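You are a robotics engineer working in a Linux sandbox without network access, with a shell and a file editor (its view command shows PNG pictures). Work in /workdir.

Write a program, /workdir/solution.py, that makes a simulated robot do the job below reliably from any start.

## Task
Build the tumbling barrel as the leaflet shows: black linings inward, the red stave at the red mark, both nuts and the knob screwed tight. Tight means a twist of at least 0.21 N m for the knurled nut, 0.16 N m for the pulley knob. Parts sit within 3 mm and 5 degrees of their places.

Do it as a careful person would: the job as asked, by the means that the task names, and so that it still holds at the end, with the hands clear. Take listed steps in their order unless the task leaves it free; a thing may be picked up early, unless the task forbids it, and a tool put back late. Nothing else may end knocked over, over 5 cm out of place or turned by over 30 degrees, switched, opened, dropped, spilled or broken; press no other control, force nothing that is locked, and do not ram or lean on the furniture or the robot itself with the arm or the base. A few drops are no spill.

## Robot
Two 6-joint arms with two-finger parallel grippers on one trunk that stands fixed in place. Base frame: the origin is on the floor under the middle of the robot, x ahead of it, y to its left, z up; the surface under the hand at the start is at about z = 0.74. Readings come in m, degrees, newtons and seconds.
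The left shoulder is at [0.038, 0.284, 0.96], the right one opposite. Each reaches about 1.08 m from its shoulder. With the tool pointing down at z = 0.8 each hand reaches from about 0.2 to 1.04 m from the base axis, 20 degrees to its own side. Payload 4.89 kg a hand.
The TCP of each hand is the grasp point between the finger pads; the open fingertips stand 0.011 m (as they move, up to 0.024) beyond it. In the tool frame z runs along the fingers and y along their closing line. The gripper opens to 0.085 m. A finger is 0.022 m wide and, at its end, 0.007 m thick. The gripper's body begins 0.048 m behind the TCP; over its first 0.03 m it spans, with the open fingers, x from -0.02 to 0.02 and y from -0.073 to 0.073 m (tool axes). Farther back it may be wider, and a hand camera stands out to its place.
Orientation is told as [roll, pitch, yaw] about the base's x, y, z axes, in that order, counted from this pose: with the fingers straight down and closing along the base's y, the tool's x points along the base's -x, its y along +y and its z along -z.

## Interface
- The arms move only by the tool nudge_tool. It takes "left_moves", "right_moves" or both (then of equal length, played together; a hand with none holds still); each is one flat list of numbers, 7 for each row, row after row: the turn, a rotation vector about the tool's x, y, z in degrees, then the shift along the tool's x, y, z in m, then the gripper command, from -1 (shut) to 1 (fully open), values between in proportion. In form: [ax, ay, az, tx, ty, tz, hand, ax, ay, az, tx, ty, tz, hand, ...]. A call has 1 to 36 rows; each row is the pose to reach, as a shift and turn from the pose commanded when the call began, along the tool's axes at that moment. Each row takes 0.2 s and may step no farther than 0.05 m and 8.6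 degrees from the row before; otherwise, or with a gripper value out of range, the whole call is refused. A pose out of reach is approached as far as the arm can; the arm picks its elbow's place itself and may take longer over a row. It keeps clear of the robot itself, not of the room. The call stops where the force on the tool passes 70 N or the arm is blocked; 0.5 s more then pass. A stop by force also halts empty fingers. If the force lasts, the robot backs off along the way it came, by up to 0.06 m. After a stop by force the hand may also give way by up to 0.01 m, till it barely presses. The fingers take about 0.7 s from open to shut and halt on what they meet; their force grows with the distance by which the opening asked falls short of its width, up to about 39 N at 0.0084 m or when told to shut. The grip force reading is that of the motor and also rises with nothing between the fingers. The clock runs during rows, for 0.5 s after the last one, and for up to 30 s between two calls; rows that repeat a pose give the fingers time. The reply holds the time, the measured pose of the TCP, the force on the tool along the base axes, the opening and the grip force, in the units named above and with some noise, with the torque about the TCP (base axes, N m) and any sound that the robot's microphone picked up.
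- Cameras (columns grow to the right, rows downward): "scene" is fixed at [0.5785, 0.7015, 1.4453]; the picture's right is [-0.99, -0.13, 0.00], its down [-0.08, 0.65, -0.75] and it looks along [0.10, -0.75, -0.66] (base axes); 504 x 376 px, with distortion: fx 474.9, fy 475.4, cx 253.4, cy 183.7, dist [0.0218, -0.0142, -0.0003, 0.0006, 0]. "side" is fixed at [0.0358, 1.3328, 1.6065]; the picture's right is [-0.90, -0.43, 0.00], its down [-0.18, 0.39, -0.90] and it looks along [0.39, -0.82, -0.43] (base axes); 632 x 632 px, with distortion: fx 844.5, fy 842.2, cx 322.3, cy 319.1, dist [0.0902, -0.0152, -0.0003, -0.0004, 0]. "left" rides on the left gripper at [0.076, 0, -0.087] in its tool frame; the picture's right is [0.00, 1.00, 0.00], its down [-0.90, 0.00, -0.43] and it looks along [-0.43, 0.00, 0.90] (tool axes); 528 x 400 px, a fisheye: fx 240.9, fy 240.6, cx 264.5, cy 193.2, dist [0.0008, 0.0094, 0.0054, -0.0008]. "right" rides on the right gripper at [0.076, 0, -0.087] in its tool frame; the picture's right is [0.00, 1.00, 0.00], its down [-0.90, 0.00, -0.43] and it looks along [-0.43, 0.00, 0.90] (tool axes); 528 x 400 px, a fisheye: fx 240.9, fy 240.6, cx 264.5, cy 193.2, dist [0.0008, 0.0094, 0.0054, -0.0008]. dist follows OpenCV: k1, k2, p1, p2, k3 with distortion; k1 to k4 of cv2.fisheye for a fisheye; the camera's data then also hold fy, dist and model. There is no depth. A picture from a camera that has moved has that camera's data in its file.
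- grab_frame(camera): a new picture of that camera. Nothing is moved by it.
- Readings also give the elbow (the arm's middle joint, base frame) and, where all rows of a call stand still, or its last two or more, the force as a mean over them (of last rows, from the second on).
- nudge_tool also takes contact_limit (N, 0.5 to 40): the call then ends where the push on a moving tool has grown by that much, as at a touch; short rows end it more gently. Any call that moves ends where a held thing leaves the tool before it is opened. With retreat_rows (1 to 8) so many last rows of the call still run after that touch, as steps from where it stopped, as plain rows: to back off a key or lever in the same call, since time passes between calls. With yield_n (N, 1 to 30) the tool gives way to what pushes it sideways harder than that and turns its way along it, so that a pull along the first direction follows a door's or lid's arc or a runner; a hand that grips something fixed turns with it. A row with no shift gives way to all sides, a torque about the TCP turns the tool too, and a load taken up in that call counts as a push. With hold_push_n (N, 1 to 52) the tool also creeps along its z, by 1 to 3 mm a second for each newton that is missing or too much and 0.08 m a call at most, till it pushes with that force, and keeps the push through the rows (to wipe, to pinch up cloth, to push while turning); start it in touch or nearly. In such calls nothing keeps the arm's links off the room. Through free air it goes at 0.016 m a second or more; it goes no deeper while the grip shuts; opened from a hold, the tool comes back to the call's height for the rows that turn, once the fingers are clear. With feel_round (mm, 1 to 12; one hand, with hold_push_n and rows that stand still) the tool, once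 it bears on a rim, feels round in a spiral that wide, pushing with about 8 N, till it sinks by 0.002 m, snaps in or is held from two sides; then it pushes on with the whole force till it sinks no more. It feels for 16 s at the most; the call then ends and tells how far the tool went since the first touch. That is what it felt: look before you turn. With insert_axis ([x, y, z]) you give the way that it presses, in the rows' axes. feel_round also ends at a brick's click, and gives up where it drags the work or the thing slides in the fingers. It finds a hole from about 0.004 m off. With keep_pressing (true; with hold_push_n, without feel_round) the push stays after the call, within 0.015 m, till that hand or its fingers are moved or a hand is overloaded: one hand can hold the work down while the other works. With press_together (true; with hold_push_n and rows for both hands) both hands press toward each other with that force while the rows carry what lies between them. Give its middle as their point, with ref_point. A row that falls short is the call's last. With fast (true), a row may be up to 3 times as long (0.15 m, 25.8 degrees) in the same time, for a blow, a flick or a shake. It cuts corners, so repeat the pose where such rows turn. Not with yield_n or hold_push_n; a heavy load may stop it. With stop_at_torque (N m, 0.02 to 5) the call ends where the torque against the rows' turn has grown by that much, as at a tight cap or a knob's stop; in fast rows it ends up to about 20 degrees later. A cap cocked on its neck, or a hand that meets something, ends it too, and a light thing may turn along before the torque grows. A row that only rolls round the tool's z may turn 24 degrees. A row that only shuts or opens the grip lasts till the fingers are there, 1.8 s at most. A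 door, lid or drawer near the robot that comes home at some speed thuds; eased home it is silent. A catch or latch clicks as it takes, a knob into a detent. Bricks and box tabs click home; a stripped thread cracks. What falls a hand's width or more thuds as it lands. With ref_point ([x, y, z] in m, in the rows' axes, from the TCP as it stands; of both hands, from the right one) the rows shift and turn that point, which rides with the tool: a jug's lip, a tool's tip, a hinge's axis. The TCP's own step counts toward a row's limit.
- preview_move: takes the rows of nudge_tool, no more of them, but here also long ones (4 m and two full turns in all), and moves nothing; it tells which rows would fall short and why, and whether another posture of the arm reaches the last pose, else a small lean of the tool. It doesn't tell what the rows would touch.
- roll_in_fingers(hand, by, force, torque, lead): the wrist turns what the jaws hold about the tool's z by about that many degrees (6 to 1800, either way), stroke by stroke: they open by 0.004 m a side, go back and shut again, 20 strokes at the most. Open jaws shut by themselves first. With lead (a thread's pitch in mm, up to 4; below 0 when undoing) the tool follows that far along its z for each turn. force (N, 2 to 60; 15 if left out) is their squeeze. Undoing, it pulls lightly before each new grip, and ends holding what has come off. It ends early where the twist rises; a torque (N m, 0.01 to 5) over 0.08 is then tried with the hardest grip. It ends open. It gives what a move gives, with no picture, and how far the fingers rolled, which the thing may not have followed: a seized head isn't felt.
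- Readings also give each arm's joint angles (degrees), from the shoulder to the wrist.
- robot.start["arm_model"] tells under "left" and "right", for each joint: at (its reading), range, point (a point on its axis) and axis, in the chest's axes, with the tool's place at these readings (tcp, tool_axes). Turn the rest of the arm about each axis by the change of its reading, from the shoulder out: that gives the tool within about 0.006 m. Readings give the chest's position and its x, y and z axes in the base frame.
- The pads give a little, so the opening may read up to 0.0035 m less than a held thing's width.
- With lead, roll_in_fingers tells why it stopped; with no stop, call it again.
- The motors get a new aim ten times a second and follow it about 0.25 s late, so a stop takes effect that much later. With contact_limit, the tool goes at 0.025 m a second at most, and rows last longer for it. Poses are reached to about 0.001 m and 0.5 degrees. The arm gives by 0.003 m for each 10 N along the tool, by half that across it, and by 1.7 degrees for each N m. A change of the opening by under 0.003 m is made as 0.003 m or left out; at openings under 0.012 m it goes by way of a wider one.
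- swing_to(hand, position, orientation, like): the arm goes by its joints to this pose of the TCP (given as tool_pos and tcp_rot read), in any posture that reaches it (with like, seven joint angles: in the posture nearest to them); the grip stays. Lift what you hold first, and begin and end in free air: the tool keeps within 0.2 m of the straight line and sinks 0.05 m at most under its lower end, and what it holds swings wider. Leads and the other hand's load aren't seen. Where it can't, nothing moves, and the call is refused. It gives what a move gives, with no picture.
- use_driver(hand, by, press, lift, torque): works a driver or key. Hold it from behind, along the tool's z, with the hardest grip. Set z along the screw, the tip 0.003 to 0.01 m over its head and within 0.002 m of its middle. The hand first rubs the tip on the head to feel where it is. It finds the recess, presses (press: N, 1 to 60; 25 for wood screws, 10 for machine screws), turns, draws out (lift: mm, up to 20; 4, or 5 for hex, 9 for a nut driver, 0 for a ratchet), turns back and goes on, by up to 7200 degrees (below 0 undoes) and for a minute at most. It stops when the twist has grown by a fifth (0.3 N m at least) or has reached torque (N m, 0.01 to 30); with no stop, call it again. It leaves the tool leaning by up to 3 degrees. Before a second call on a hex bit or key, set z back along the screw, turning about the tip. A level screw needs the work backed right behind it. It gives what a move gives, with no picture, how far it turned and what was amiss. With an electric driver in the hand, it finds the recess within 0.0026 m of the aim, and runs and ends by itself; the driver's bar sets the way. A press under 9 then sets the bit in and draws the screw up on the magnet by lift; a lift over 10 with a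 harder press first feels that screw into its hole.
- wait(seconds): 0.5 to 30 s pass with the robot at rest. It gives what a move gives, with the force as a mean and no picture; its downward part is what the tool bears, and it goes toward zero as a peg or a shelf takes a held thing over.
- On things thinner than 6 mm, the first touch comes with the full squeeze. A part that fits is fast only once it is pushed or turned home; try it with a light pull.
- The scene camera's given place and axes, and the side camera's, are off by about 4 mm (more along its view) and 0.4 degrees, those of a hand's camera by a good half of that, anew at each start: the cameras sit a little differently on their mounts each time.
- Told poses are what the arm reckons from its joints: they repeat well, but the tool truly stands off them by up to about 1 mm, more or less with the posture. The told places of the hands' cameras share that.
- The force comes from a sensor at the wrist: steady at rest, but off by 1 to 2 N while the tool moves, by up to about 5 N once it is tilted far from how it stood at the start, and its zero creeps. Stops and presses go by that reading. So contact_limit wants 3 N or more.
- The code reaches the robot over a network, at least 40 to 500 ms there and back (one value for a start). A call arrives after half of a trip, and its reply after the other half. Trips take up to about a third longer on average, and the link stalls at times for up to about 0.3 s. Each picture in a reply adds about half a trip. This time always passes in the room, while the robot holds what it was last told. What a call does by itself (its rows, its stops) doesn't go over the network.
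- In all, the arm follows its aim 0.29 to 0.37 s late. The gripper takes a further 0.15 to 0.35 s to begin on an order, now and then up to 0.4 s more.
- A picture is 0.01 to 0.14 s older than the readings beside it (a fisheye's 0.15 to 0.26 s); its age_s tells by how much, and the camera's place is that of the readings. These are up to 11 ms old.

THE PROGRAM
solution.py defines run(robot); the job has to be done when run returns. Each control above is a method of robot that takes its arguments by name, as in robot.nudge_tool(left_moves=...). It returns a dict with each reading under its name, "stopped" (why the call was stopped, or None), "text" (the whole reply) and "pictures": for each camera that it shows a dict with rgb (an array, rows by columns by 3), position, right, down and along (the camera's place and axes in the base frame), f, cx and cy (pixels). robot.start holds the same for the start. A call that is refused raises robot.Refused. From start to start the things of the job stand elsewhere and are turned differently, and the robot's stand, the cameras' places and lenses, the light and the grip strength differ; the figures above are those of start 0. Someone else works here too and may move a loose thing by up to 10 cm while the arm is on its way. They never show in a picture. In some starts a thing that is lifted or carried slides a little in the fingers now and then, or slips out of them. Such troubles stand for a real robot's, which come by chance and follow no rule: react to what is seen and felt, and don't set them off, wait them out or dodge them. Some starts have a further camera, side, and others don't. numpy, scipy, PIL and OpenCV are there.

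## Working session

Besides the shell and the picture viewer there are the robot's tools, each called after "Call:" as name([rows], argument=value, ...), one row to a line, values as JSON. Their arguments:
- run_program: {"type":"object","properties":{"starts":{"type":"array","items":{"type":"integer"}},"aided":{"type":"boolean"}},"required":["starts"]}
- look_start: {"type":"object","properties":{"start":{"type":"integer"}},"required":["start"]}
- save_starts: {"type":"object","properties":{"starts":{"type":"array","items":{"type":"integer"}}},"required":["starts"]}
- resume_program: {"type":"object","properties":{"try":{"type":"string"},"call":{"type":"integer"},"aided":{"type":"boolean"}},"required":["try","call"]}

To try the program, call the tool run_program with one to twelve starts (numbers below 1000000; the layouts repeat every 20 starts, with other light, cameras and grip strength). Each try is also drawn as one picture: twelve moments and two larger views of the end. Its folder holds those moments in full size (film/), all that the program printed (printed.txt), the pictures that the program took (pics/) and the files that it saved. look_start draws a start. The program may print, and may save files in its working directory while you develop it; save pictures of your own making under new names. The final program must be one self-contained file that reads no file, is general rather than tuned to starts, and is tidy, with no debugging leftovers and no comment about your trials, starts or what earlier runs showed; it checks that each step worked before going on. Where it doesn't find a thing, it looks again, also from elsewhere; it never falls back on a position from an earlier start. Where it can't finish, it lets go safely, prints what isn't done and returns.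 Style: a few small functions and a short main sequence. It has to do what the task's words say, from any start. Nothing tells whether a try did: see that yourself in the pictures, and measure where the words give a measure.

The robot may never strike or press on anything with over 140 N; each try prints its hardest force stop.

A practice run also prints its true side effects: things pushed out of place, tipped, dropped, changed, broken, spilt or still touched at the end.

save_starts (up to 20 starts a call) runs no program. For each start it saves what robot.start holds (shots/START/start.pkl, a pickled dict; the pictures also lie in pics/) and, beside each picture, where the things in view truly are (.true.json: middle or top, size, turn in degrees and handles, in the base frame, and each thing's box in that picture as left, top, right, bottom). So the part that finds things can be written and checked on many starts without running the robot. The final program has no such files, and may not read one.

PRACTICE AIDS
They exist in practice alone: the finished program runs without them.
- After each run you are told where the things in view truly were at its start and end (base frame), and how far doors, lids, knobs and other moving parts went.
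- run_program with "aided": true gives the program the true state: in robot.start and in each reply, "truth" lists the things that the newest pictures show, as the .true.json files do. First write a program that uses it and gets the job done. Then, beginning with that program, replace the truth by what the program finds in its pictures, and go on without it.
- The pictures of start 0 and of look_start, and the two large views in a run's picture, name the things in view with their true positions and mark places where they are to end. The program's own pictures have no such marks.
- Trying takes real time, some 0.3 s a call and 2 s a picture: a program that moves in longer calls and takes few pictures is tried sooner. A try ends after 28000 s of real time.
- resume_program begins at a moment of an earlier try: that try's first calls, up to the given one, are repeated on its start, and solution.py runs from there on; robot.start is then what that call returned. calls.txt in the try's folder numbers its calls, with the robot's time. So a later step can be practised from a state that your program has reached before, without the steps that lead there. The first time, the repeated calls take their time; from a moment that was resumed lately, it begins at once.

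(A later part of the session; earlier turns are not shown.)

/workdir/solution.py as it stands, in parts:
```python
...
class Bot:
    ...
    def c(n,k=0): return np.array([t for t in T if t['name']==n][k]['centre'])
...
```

Call:
run_program(starts=[0], aided=true)

```text
start 0: the program ran to its end; ended at 64 s after 46 calls; force stops 0; side effects: none; picture: runs/003_start0/film.png
truly, at the start (base frame, m): barrel foot middle [0.779, -0.047, 0.824], turned -89.0 degrees; barrel stave middle [0.669, 0.235, 0.806], turned 103.0 degrees; barrel stave middle [0.717, 0.246, 0.806], turned 103.0 degrees; barrel stave middle [0.766, 0.258, 0.806], turned 103.0 degrees; barrel stave middle [0.815, 0.269, 0.806], turned 103.0 degrees; red hatch stave middle [0.686, 0.157, 0.806], turned 103.0 degrees; barrel stave middle [0.735, 0.168, 0.806], turned 103.0 degrees; barrel stave middle [0.784, 0.18, 0.806], turned 103.0 degrees; barrel stave middle [0.833, 0.191, 0.806], turned 103.0 degrees; lifter bar middle [0.688, 0.307, 0.8], turned -77.0 degrees; lifter bar middle [0.766, 0.324, 0.8], turned -77.0 degrees; barrel top plate middle [0.841, -0.343, 0.776], turned -87.0 degrees; nylon spacer middle [0.591, 0.014, 0.744], turned 117.0 degrees; nylon spacer middle [0.688, -0.197, 0.744], turned 82.0 degrees; belt pulley middle [0.597, -0.475, 0.748], turned -9.0 degrees; knurled nut middle [0.695, -0.352, 0.746], turned -25.0 degrees
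truly, at the end (base frame, m): barrel foot middle [0.779, -0.047, 0.824], turned -89.0 degrees; barrel stave middle [0.669, 0.235, 0.806], turned 103.0 degrees; barrel stave middle [0.717, 0.246, 0.806], turned 103.0 degrees; barrel stave middle [0.766, 0.258, 0.806], turned 103.0 degrees; barrel stave middle [0.815, 0.269, 0.806], turned 103.0 degrees; red hatch stave middle [0.686, 0.157, 0.806], turned 103.0 degrees; barrel stave middle [0.735, 0.168, 0.806], turned 103.0 degrees; barrel stave middle [0.784, 0.18, 0.806], turned 103.0 degrees; barrel stave middle [0.833, 0.191, 0.806], turned 103.0 degrees; lifter bar middle [0.688, 0.307, 0.8], turned -77.0 degrees; lifter bar middle [0.766, 0.324, 0.8], turned -77.0 degrees; barrel top plate middle [0.841, -0.343, 0.776], turned -87.0 degrees; nylon spacer middle [0.591, 0.014, 0.744], turned 117.0 degrees; nylon spacer middle [0.688, -0.197, 0.744], turned 82.0 degrees; belt pulley middle [0.597, -0.475, 0.748], turned -9.0 degrees; knurled nut middle [0.695, -0.352, 0.746], turned -25.0 degrees
, -0.0001, 1.0]]
dict_keys(['stopped', 'text', 't', 'left_tool_pos', 'left_tcp_rot', 'left_ft_force', 'left_torque', 'left_grip_width', 'left_gripper_force', 'left_joint angles', 'left_elbow', 'right_tool_pos', 'right_tcp_rot', 'right_ft_force', 'right_torque', 'right_grip_width', 'right_gripper_force', 'right_joint angles', 'right_elbow', "left joints allow a turn about the tool's z of", 'chest position', 'chest axes', 'truth', 'pictures'])
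taken
dict_keys(['stopped', 'text', 'taken', 'truth', 'pictures'])
left [0.806 0.217 0.98 ] [0.8058, 0.2165, 0.9808] [0.0, 0.1, 0.0] None 4.9 []
left [ 0.779 -0.047  0.96 ] [0.779, -0.0469, 0.9602] [0.1, 0.0, 0.0] None 8.8 []
left [ 0.749 -0.047  0.86 ] [0.7489, -0.0478, 0.86] [0.1, -0.1, 0.0] None 12.5 []
left [ 0.749 -0.047  0.98 ] [0.7496, -0.0465, 0.9805] [-0.2, -0.1, 0.0] None 15.6 []
left [0.55 0.3  1.05] [0.5498, 0.3005, 1.0502] [-0.2, 0.1, 0.0] None 18.7 []
right [ 0.811 -0.343  0.9  ] [0.8109, -0.3436, 0.9003] [0.0, 0.1, 0.0] None 21.1 []
right [ 0.781 -0.343  0.82 ] [0.7809, -0.3428, 0.8206] [-0.1, -30.1, 0.0] None 24.7 []
right [ 0.781 -0.343  0.9  ] [0.7815, -0.3431, 0.9004] [0.0, -0.1, 0.0] None 28.1 []
right [ 0.695 -0.352  0.9  ] [0.6941, -0.3524, 0.8993] [0.1, -0.3, -0.1] None 29.5 []
right [ 0.695 -0.352  0.78 ] [0.695, -0.3515, 0.7804] [-0.1, 0.3, 0.0] None 31.0 []
right [ 0.695 -0.352  0.9  ] [0.6952, -0.3522, 0.9002] [-0.1, 0.2, 0.0] None 34.2 []
right [ 0.597 -0.475  0.9  ] [0.5986, -0.4753, 0.8994] [0.0, 0.2, 0.0] None 36.7 []
right [ 0.597 -0.475  0.78 ] [0.596, -0.4743, 0.7798] [0.2, -0.2, 0.0] None 39.0 []
right [ 0.597 -0.475  0.9  ] [0.5965, -0.4761, 0.9007] [0.0, -0.1, 0.0] None 42.3 []
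right [ 0.688 -0.197  0.9  ] [0.6881, -0.1953, 0.8994] [-0.2, 0.1, 0.0] None 44.7 []
right [ 0.688 -0.197  0.78 ] [0.6877, -0.1972, 0.78] [0.0, 0.1, 0.0] None 46.2 []
right [ 0.688 -0.197  0.9  ] [0.6876, -0.1974, 0.8998] [0.0, 0.0, 0.0] None 49.3 []
right [ 0.85 -0.5   0.85] [0.8472, -0.4918, 0.8498] [0.3, 0.4, 0.2] stopped in row 9 (right hand): the arm was blocked (forearm on something outside); the commanded pose is now the measured one 52.2 []
right [ 0.85 -0.5   1.  ] [0.8472, -0.4916, 0.86] [0.4, 0.3, 0.3] stopped in row 2 (right hand): the arm was blocked (forearm on something outside); the commanded pose is now the measured one 55.0 []
right [ 0.93 -0.12  0.98] [0.9304, -0.1208, 0.9777] [0.1, -24.8, -0.1] None 58.7 []
right [ 0.93 -0.02  0.98] [0.929, -0.0195, 0.9803] [0.0, -24.8, -0.1] None 61.9 []
```

```bash
cd /workdir; ls runs/003_start0 runs/003_start0/pics; head -40 runs/003_start0/printed.txt; cat runs/003_start0/calls.txt | cut -c1-150 | head -8; python3 - <<'E'
import pickle, cv2, numpy as np
def L(n): return list(pickle.load(open(f'runs/003_start0/{n}.pkl','rb'))['pictures'].values())[0]['rgb'][:,:,::-1]
def U(n): return cv2.resize(L(n),None,fx=1.5,fy=1.5,interpolation=cv2.INTER_CUBIC)
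cv2.imwrite('v/a.png',np.vstack([np.hstack([U('rack'),U('rack2')]),np.hstack([U('foot'),U('foot2')])]))
cv2.imwrite('v/b.png',np.vstack([np.hstack([U('plate'),U('plate2')]),np.hstack([U('nut'),U('pulley')]),np.hstack([U('spacer'),U('knob')])]))
cv2.imwrite('v/c.png',cv2.resize(L('leaf'),None,fx=3,fy=3,interpolation=cv2.INTER_CUBIC)[::-1,::-1])
E
```

```text
runs/003_start0:
calls.txt
film
film.png
foot.pkl
foot2.pkl
knob.pkl
leaf.pkl
leaf2.pkl
nut.pkl
pics
plate.pkl
plate2.pkl
printed.txt
pulley.pkl
rack.pkl
rack2.pkl
solution.py
spacer.pkl

runs/003_start0/pics:
000_left.json
000_left.png
000_right.json
000_right.png
000_scene.json
000_scene.png
000_side.json
000_side.png
003_left.json
003_left.png
007_left.json
007_left.png
010_left.json
010_left.png
014_left.json
014_left.png
020_right.json
020_right.png
024_right.json
024_right.png
030_right.json
030_right.png
036_right.json
036_right.png
043_right.json
043_right.png
048_right.json
048_right.png
053_right.json
053_right.png
056_right.json
056_right.png
left [0.656 0.217 0.98 ] [0.656, 0.2168, 0.9803] [0.0, 0.1, 0.0] None 1.6 []
t: 1.6
left_tool_pos: [0.656, 0.2168, 0.9803]
left_tcp_rot: [0.0, 0.1, 0.0]
left_ft_force: [-0.1, -0.7, 0.1]
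left_torque: [0.1, 0.0, -0.02]
left_grip_width: 0.0851
left_gripper_force: 0.0
left_joint angles: [6.5, 20.4, 0.0, 89.8, 110.1, 90.0, 6.5]
left_elbow: [0.2068, 0.3961, 1.3578]
right_tool_pos: [0.5708, -0.3021, 1.089]
right_tcp_rot: [0.0, -0.1, 0.0]
right_ft_force: [0.0, 0.4, 0.7]
right_torque: [-0.05, 0.01, 0.01]
right_grip_width: 0.0851
right_gripper_force: 0.0
right_joint angles: [-1.8, 2.5, 0.0, 95.4, 97.9, 90.0, -1.8]
right_elbow: [0.079, -0.414, 1.3849]
left joints allow a turn about the tool's z of: [180.0, -160.0]
chest position: [-0.0003, -0.0001, 0.9599]
chest axes: [[1.0, 0.0, 0.0002], [0.0, 1.0, 0.0001], [-0.0002, -0.0001, 1.0]]
dict_keys(['stopped', 'text', 't', 'left_tool_pos', 'left_tcp_rot', 'left_ft_force', 'left_torque', 'left_grip_width', 'left_gripper_force', 'left_joint angles', 'left_elbow', 'right_tool_pos', 'right_tcp_rot', 'right_ft_force', 'right_torque', 'right_grip_width', 'right_gripper_force', 'right_joint angles', 'right_elbow', "left joints allow a turn about the tool's z of", 'chest position', 'chest axes', 'truth', 'pictures'])
taken
dict_keys(['stopped', 'text', 'taken', 'truth', 'pictures'])
left [0.806 0.217 0.98 ] [0.8058, 0.2165, 0.9808] [0.0, 0.1, 0.0] None 4.9 []
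left [ 0.779 -0.047  0.96 ] [0.779, -0.0469, 0.9602] [0.1, 0.0, 0.0] None 8.8 []
left [ 0.749 -0.047  0.86 ] [0.7489, -0.0478, 0.86] [0.1, -0.1, 0.0] None 12.5 []
left [ 0.749 -0.047  0.98 ] [0.7496, -0.0465, 0.9805] [-0.2, -0.1, 0.0] None 15.6 []
left [0.55 0.3  1.05] [0.5498, 0.3005, 1.0502] [-0.2, 0.1, 0.0] None 18.7 []
right [ 0.811 -0.343  0.9  ] [0.8109, -0.3436, 0.9003] [0.0, 0.1, 0.0] None 21.1 []
right [ 0.781 -0.343  0.82 ] [0.7809, -0.3428, 0.8206] [-0.1, -30.1, 0.0] None 24.7 []
right [ 0.781 -0.343  0.9  ] [0.7815, -0.3431, 0.9004] [0.0, -0.1, 0.0] None 28.1 []
right [ 0.695 -0.352  0.9  ] [0.6941, -0.3524, 0.8993] [0.1, -0.3, -0.1] None 29.5 []
right [ 0.695 -0.352  0.78 ] [0.695, -0.3515, 0.7804] [-0.1, 0.3, 0.0] None 31.0 []
right [ 0.695 -0.352  0.9  ] [0.6952, -0.3522, 0.9002] [-0.1, 0.2, 0.0] None 34.2 []
right [ 0.597 -0.475  0.9  ] [0.5986, -0.4753, 0.8994] [0.0, 0.2, 0.0] None 36.7 []
right [ 0.597 -0.475  0.78 ] [0.596, -0.4743, 0.7798] [0.2, -0.2, 0.0] None 39.0 []
right [ 0.597 -0.475  0.9  ] [0.5965, -0.4761, 0.9007] [0.0, -0.1, 0.0] None 42.3 []
right [ 0.688 -0.197  0.9  ] [0.6881, -0.1953, 0.8994] [-0.2, 0.1, 0.0] None 44.7 []
right [ 0.688 -0.197  0.78 ] [0.6877, -0.1972, 0.78] [0.0, 0.1, 0.0] None 46.2 []
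1 1.6 s nudge_tool
2 2.8 s wait
3 3.1 s grab_frame
4 4.9 s nudge_tool
5 6.2 s wait
6 6.4 s grab_frame
7 8.8 s nudge_tool
8 10.1 s wait
```

View /workdir/v/a.png

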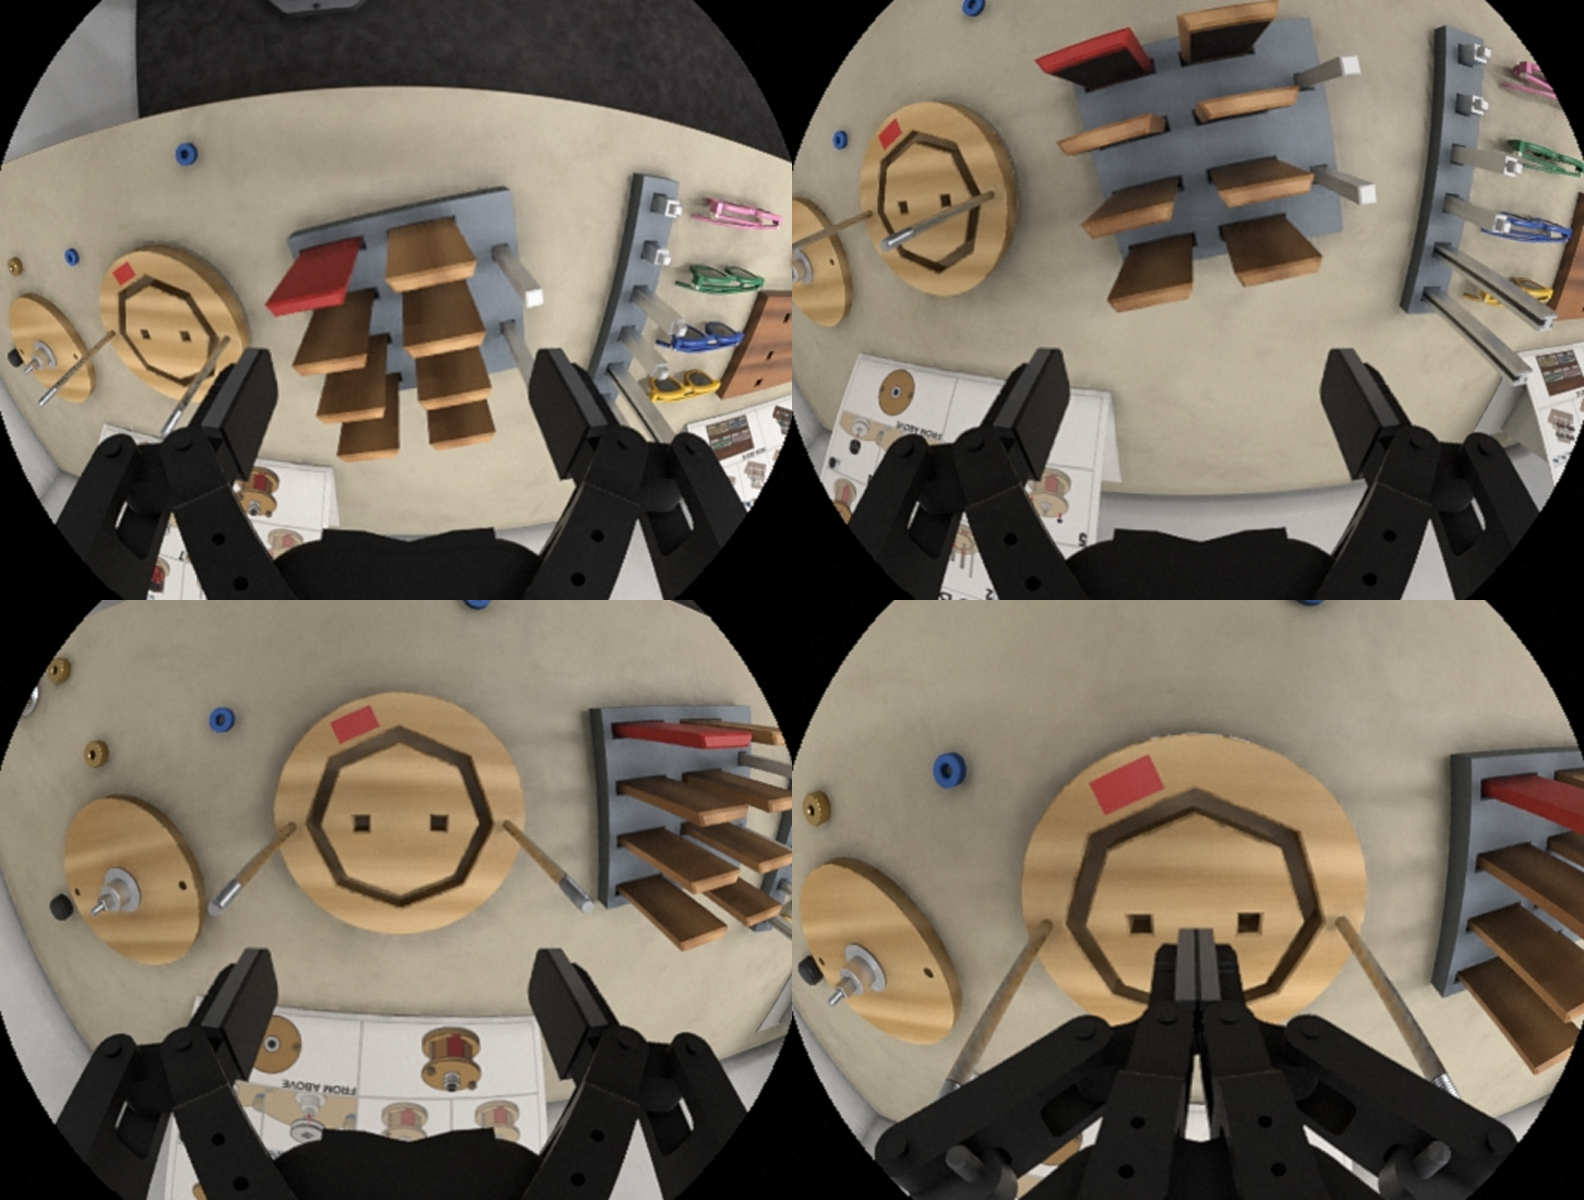

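View /workdir/v/b.png

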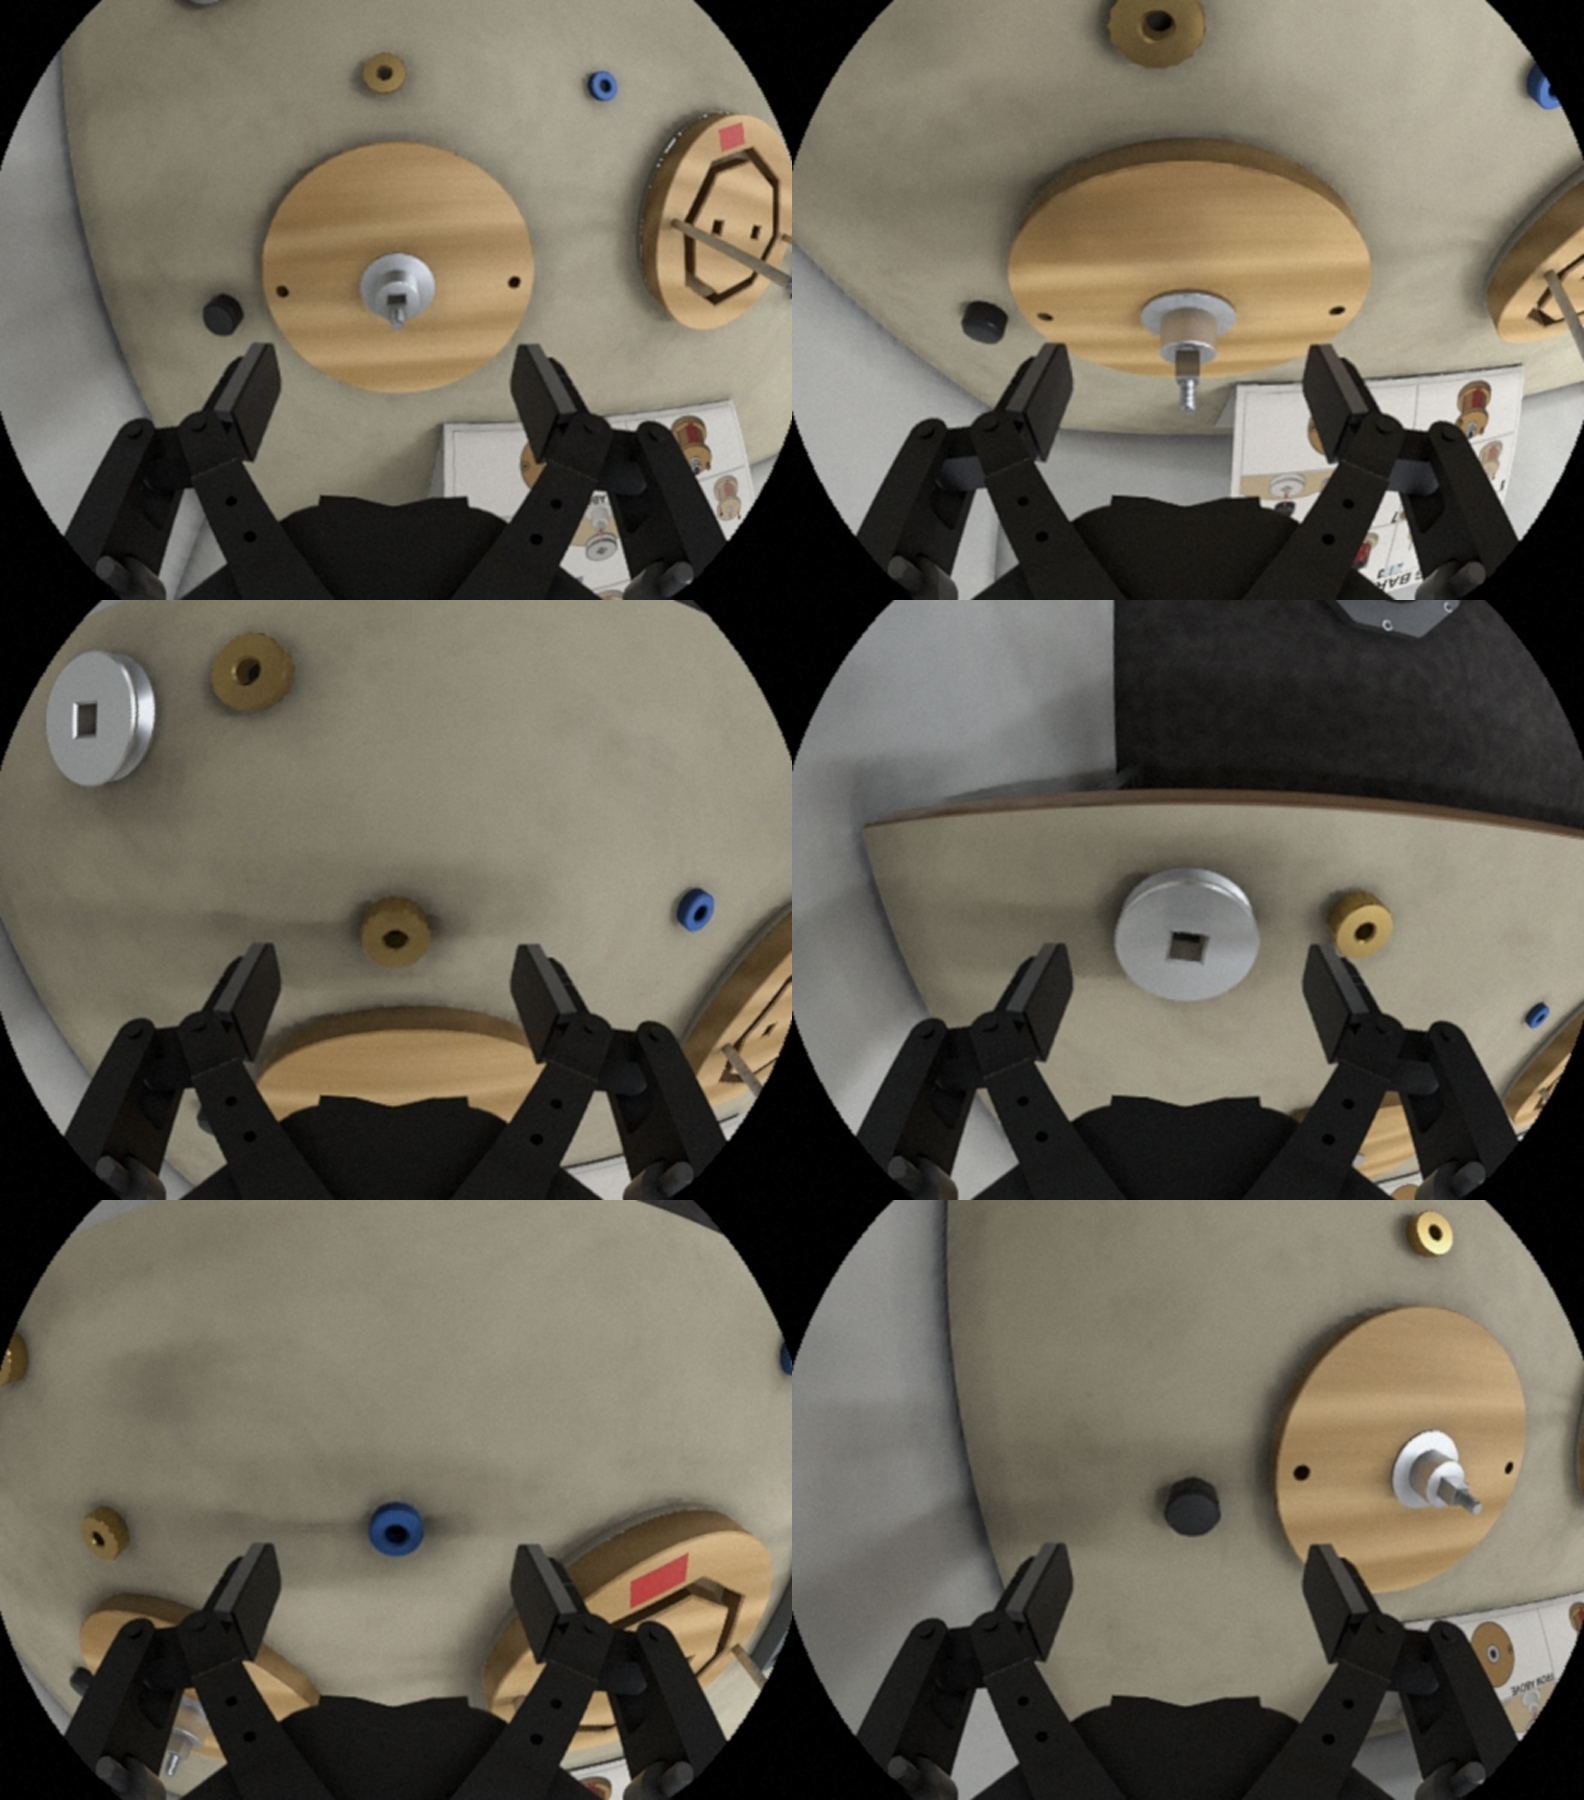

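View /workdir/v/c.png

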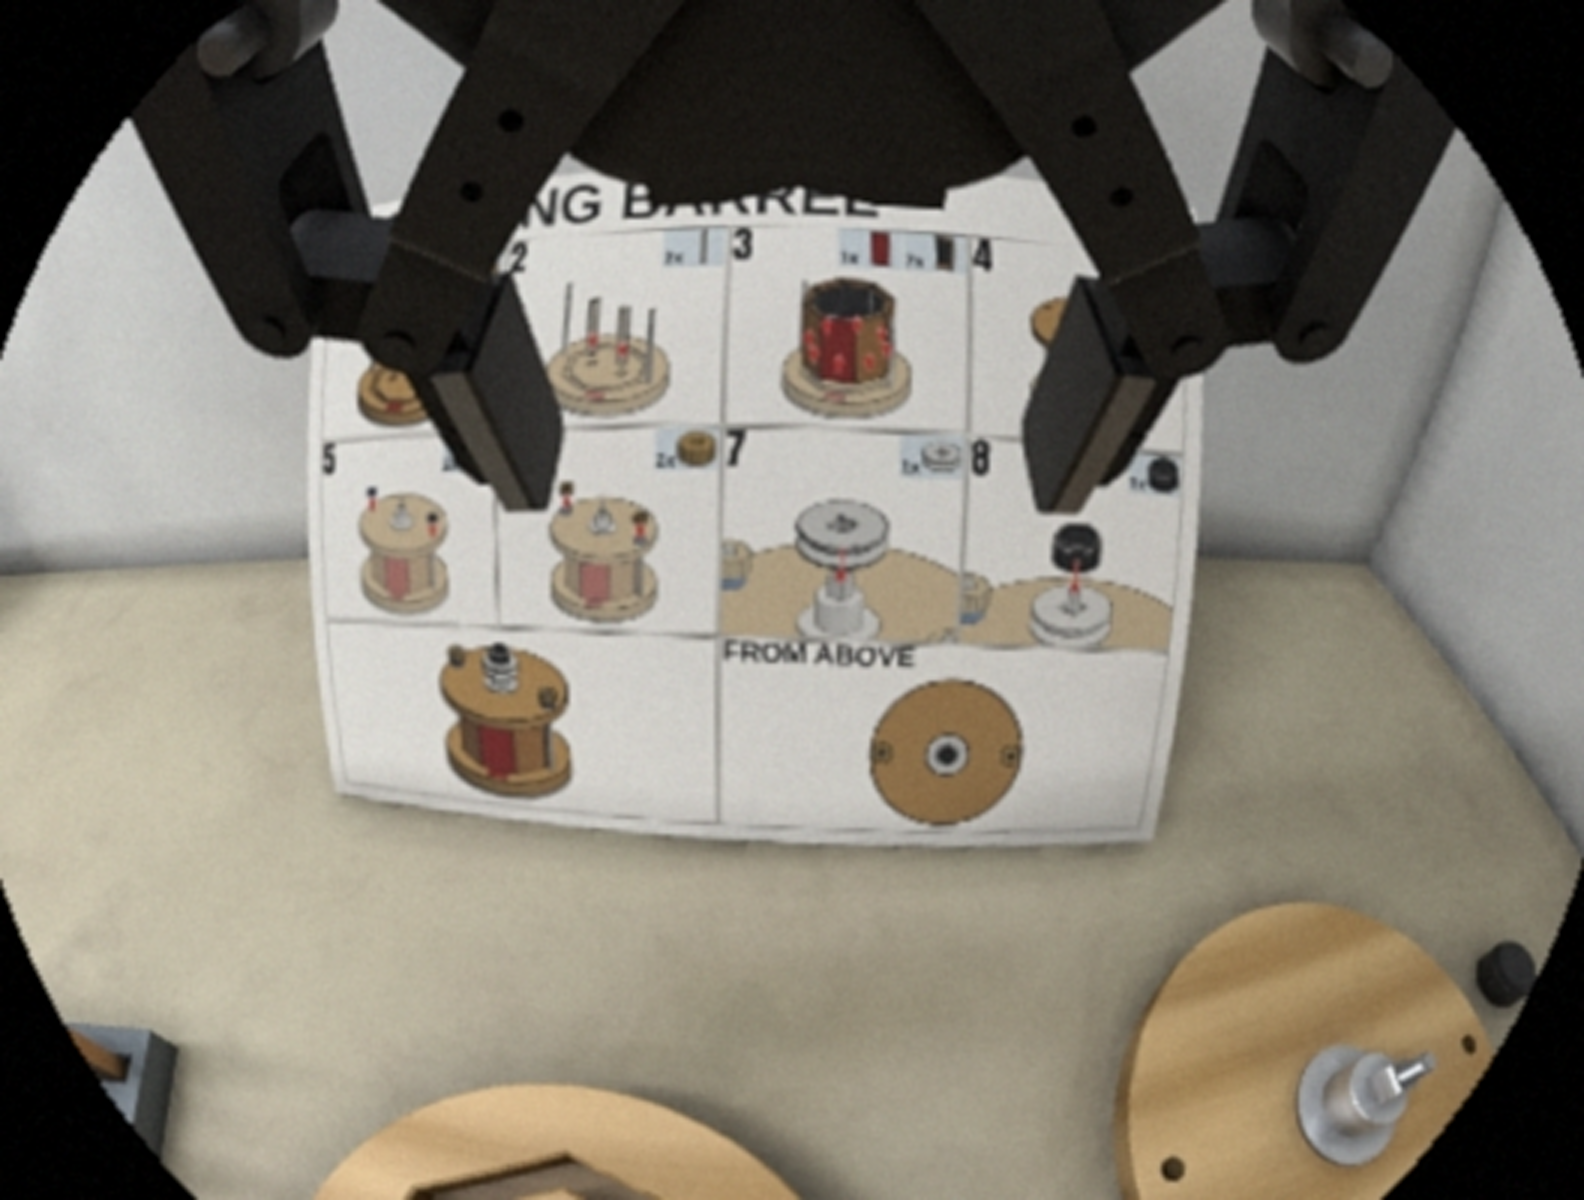

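```bash
cd /workdir; cat > geo.py <<'E'
import numpy as np, cv2, pickle
from scipy.spatial.transform import Rotation as Rot
def project(pic,P):
    P=np.asarray(P,float); d=P-pic['position']
    x,y,z=d@pic['right'],d@pic['down'],d@pic['along']
    k=pic['dist']
    if pic['model']=='fisheye':
        r=np.hypot(x,y)+1e-12; t=np.arctan2(r,z); t2=t*t
        s=t*(1+t2*(k[0]+t2*(k[1]+t2*(k[2]+t2*k[3]))))/r
        a,b=x*s,y*s
    else:
        a,b=x/z,y/z; r2=a*a+b*b; s=1+r2*(k[0]+r2*(k[1]+r2*k[4]))
        a,b=a*s+2*k[2]*a*b+k[3]*(r2+2*a*a), b*s+k[2]*(r2+2*b*b)+2*k[3]*a*b
    return np.stack([pic['cx']+pic['f']*a,pic['cy']+pic['fy']*b],-1)
def ortho(pic,z,x0,x1,y0,y1,res):
    xs=np.arange(x1,x0,-res); ys=np.arange(y1,y0,-res)
    X,Y=np.meshgrid(xs,ys,indexing='ij')
    uv=project(pic,np.stack([X,Y,np.full_like(X,z)],-1)).astype(np.float32)
    return cv2.remap(np.ascontiguousarray(pic['rgb'][:,:,::-1]),uv[...,0],uv[...,1],cv2.INTER_CUBIC)
E
python3 - <<'E'
import pickle, numpy as np, cv2
from geo import *
ims=[]
for i in range(20):
    s=pickle.load(open(f'shots/{i}/start.pkl','rb'))
    if i<4: print(i,s['chest position'],s['arm_model']['right']['point'][0],s['arm_model']['left']['point'][0])
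    im=ortho(s['pictures']['right'],0.74,0.3,1.2,-0.9,0.1,0.0025)
    for y in np.arange(-0.8,0.1,0.1): cv2.line(im,(int((0.1-y)/0.0025),0),(int((0.1-y)/0.0025),400),(0,0,255) if abs(y+0.6)<1e-6 else (0,255,0),1)
    for x in np.arange(0.4,1.2,0.2): cv2.line(im,(0,int((1.2-x)/0.0025)),(10,int((1.2-x)/0.0025)),(255,0,0),2)
    cv2.putText(im,str(i),(360,20),0,0.7,(255,0,255),2)
    ims.append(im[40:340])
cv2.imwrite('v/b.png',np.vstack([np.hstack(ims[i*4:i*4+4]) for i in range(5)]))
E
```

```text
0 [-0.0001, 0.0, 0.9599] [0.06, -0.42, 0.0] [0.06, 0.42, 0.0]
1 [-0.0002, 0.0, 0.9602] [0.06, -0.42, 0.0] [0.06, 0.42, 0.0]
2 [0.0, 0.0, 0.96] [0.06, -0.42, 0.0] [0.06, 0.42, 0.0]
3 [-0.0001, -0.0001, 0.96] [0.06, -0.42, 0.0] [0.06, 0.42, 0.0]
```

View /workdir/v/b.png

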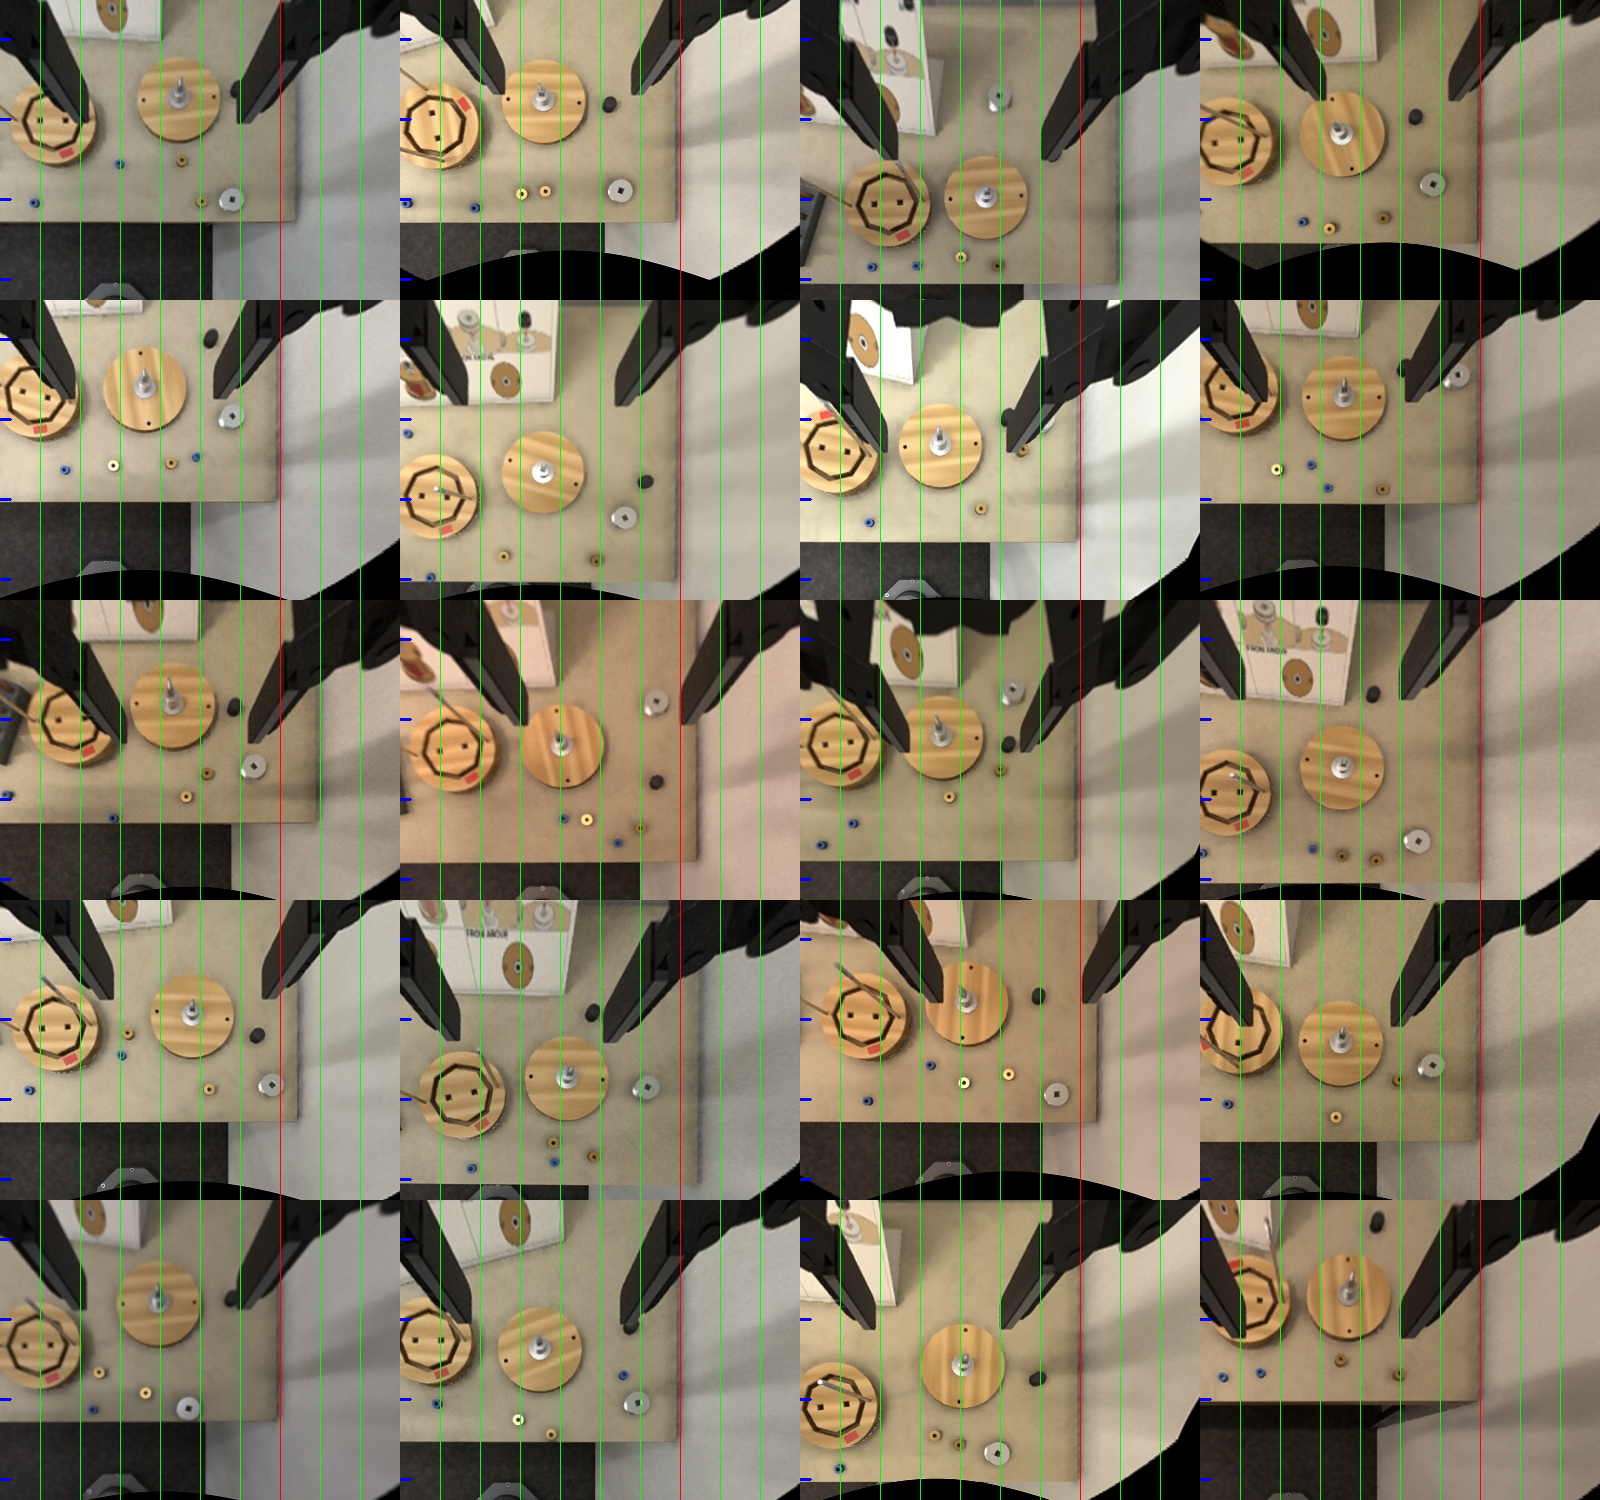

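```bash
cd /workdir; mkdir -p dev; cat > dev/base0.py <<'E'
import numpy as np, pickle
from scipy.spatial.transform import Rotation as Rot
R0=np.diag([-1.,1.,-1.])
def rpy(r,p,y): return Rot.from_euler('xyz',[r,p,y],degrees=True).as_matrix()@R0
class Bot:
    def __init__(s,robot):
        s.r=robot; s.last=robot.start; s.grip={'left':1.,'right':1.}; s.n=0
        s.cmd={h:s.pose(h) for h in s.grip}
    def pose(s,h): return np.array(s.last[h+'_tool_pos']), rpy(*s.last[h+'_tcp_rot'])
    def show(s,h,tag=''):
        L=s.last
        print(tag,h[0],'t',L['t'],'err',np.round((np.array(L[h+'_tool_pos'])-s.cmd[h][0])*1000,1),L[h+'_tool_pos'],L[h+'_tcp_rot'],'F',L[h+'_ft_force'],'T',L[h+'_torque'],'w',L[h+'_grip_width'],L[h+'_gripper_force'],L['stopped'] or '')
    def move(s,h,p,R=None,grip=None,step=0.04,hold=0,quiet=True,**kw):
        p0,Ra=s.cmd[h]
        if R is None: R=Ra
        if grip is not None: s.grip[h]=grip
        d=Ra.T@(np.array(p)-p0); w=Rot.from_matrix(Ra.T@R).as_rotvec(degrees=True)
        n=int(max(1,np.ceil(np.linalg.norm(d)/step),np.ceil(np.linalg.norm(w)/8)))
        rows=[]
        for i in list(range(1,n+1))+[n]*hold: rows+=list(w*i/n)+list(d*i/n)+[s.grip[h]]
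        s.last=s.r.nudge_tool(**{h+'_moves':[float(x) for x in rows]},**kw)
        s.cmd[h]=(np.array(p,float),R)
        if not quiet or s.last['stopped']: s.show(h,'move')
        if s.last['stopped']: s.cmd[h]=s.pose(h)
        return s.last
    def wait(s,t=0.5): s.last=s.r.wait(seconds=t)
    def snap(s,cam,name):
        s.wait()
        r=s.r.grab_frame(camera=cam)
        p=r['pictures'][cam]
        if cam in s.grip: p['tool']=s.pose(cam); p['cmd']=s.cmd[cam]
        p['reading']={k:v for k,v in s.last.items() if k not in('pictures',)}
        pickle.dump(p,open(f'{name}.pkl','wb'))
        return p
def truth(robot):
    T=robot.start['truth']
    T=T['things'] if isinstance(T,dict) else T
    return lambda n,k=0: [(np.array(t['centre']),t['yaw']) for t in T if t['name']==n][k]
E
cat > dev/e1.py <<'E'
def run(robot):
    b=Bot(robot); c=truth(robot)
    F=c('barrel foot')[0]; P=c('barrel top plate')[0]; R=c('red hatch stave')[0]
    b.move('right',[0.45,-0.4,1.05])
    b.move('left',[F[0],F[1],0.96],quiet=False)
    for i in range(3): b.wait(); b.show('left')
    for i in range(4):
        b.move('left',[F[0]+0.0003*(i+1),F[1],0.96],quiet=False); b.wait(); b.show('left')
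    k=0
    for z,yaw,off in [(0.96,0,0),(0.96,90,0),(0.96,-90,0),(0.93,-45,0.03),(0.93,45,0.03),(0.93,0,0.05),(1.0,0,-0.05),(0.93,140,0.03)]:
        Rr=rpy(0,0,yaw)
        b.move('left',np.array([F[0],F[1],z])-off*Rr[:,0],Rr); b.snap('left',f'footL{k}'); b.show('left'); k+=1
    b.move('left',[F[0],F[1],0.96],rpy(0,0,0))
    for r,p in [(0,25),(25,0),(-25,0),(0,-35)]:
        Rr=rpy(r,p,0)
        b.move('left',np.array([F[0],F[1],0.8])-0.18*Rr[:,2],Rr); b.snap('left',f'footL{k}'); b.show('left'); k+=1
    b.move('left',[F[0],F[1],0.98],rpy(0,0,0))
    k=0
    for dx,dy,z,yaw in [(0.08,0.06,0.93,0),(0.08,0.06,0.93,90),(0.08,0.06,0.93,-90),(0,0,0.9,103),(0,0,0.9,-77),(0.02,0.15,0.9,13)]:
        b.move('left',[R[0]+dx,R[1]+dy,z],rpy(0,0,yaw)); b.snap('left',f'rack{k}'); b.show('left'); k+=1
    b.move('left',[0.5,0.35,1.05],rpy(0,0,0))
    k=0
    for z,yaw,off in [(0.96,0,0),(0.96,90,0),(0.96,-90,0),(0.93,-45,0.03),(0.93,45,0.03)]:
        Rr=rpy(0,0,yaw)
        b.move('right',np.array([F[0],F[1],z])-off*Rr[:,0],Rr); b.snap('right',f'footR{k}'); b.show('right'); k+=1
    k=0
    for z,yaw,off in [(0.9,0,0),(0.9,90,0),(0.9,-90,0),(0.84,0,0.04),(0.84,0,-0.02)]:
        Rr=rpy(0,0,yaw)
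        b.move('right',np.array([P[0],P[1],z])-off*Rr[:,0],Rr); b.snap('right',f'plate{k}'); b.show('right'); k+=1
    b.move('right',[P[0],P[1],0.84],rpy(0,0,0),grip=0.2)
    b.move('right',[P[0],P[1],0.785],hold=2); b.snap('right','hub0')
    b.move('right',[P[0],P[1],0.785],grip=-1,quiet=False); b.snap('right','hub1'); b.show('right')
    b.move('right',[P[0],P[1],1.05],quiet=False); b.snap('right','hub2'); b.show('right')
    b.move('right',[0.62,-0.15,1.08],rpy(60,0,0),quiet=False); b.snap('right','hub3'); b.show('right')
    b.move('left',[0.62,0.08,1.0],rpy(-45,0,0),quiet=False); b.snap('left','under0')
    b.snap('scene','under1')
    b.move('left',[0.5,0.35,1.05],rpy(0,0,0))
    b.move('right',[P[0],P[1],1.0],rpy(0,0,0))
    b.move('right',[P[0],P[1],0.786],rpy(0,0,0))
    b.move('right',[P[0],P[1],0.786],grip=0.2)
    b.move('right',[P[0],P[1],0.9])
E
cat dev/base0.py dev/e1.py > solution.py
```

```text
(no output)
```

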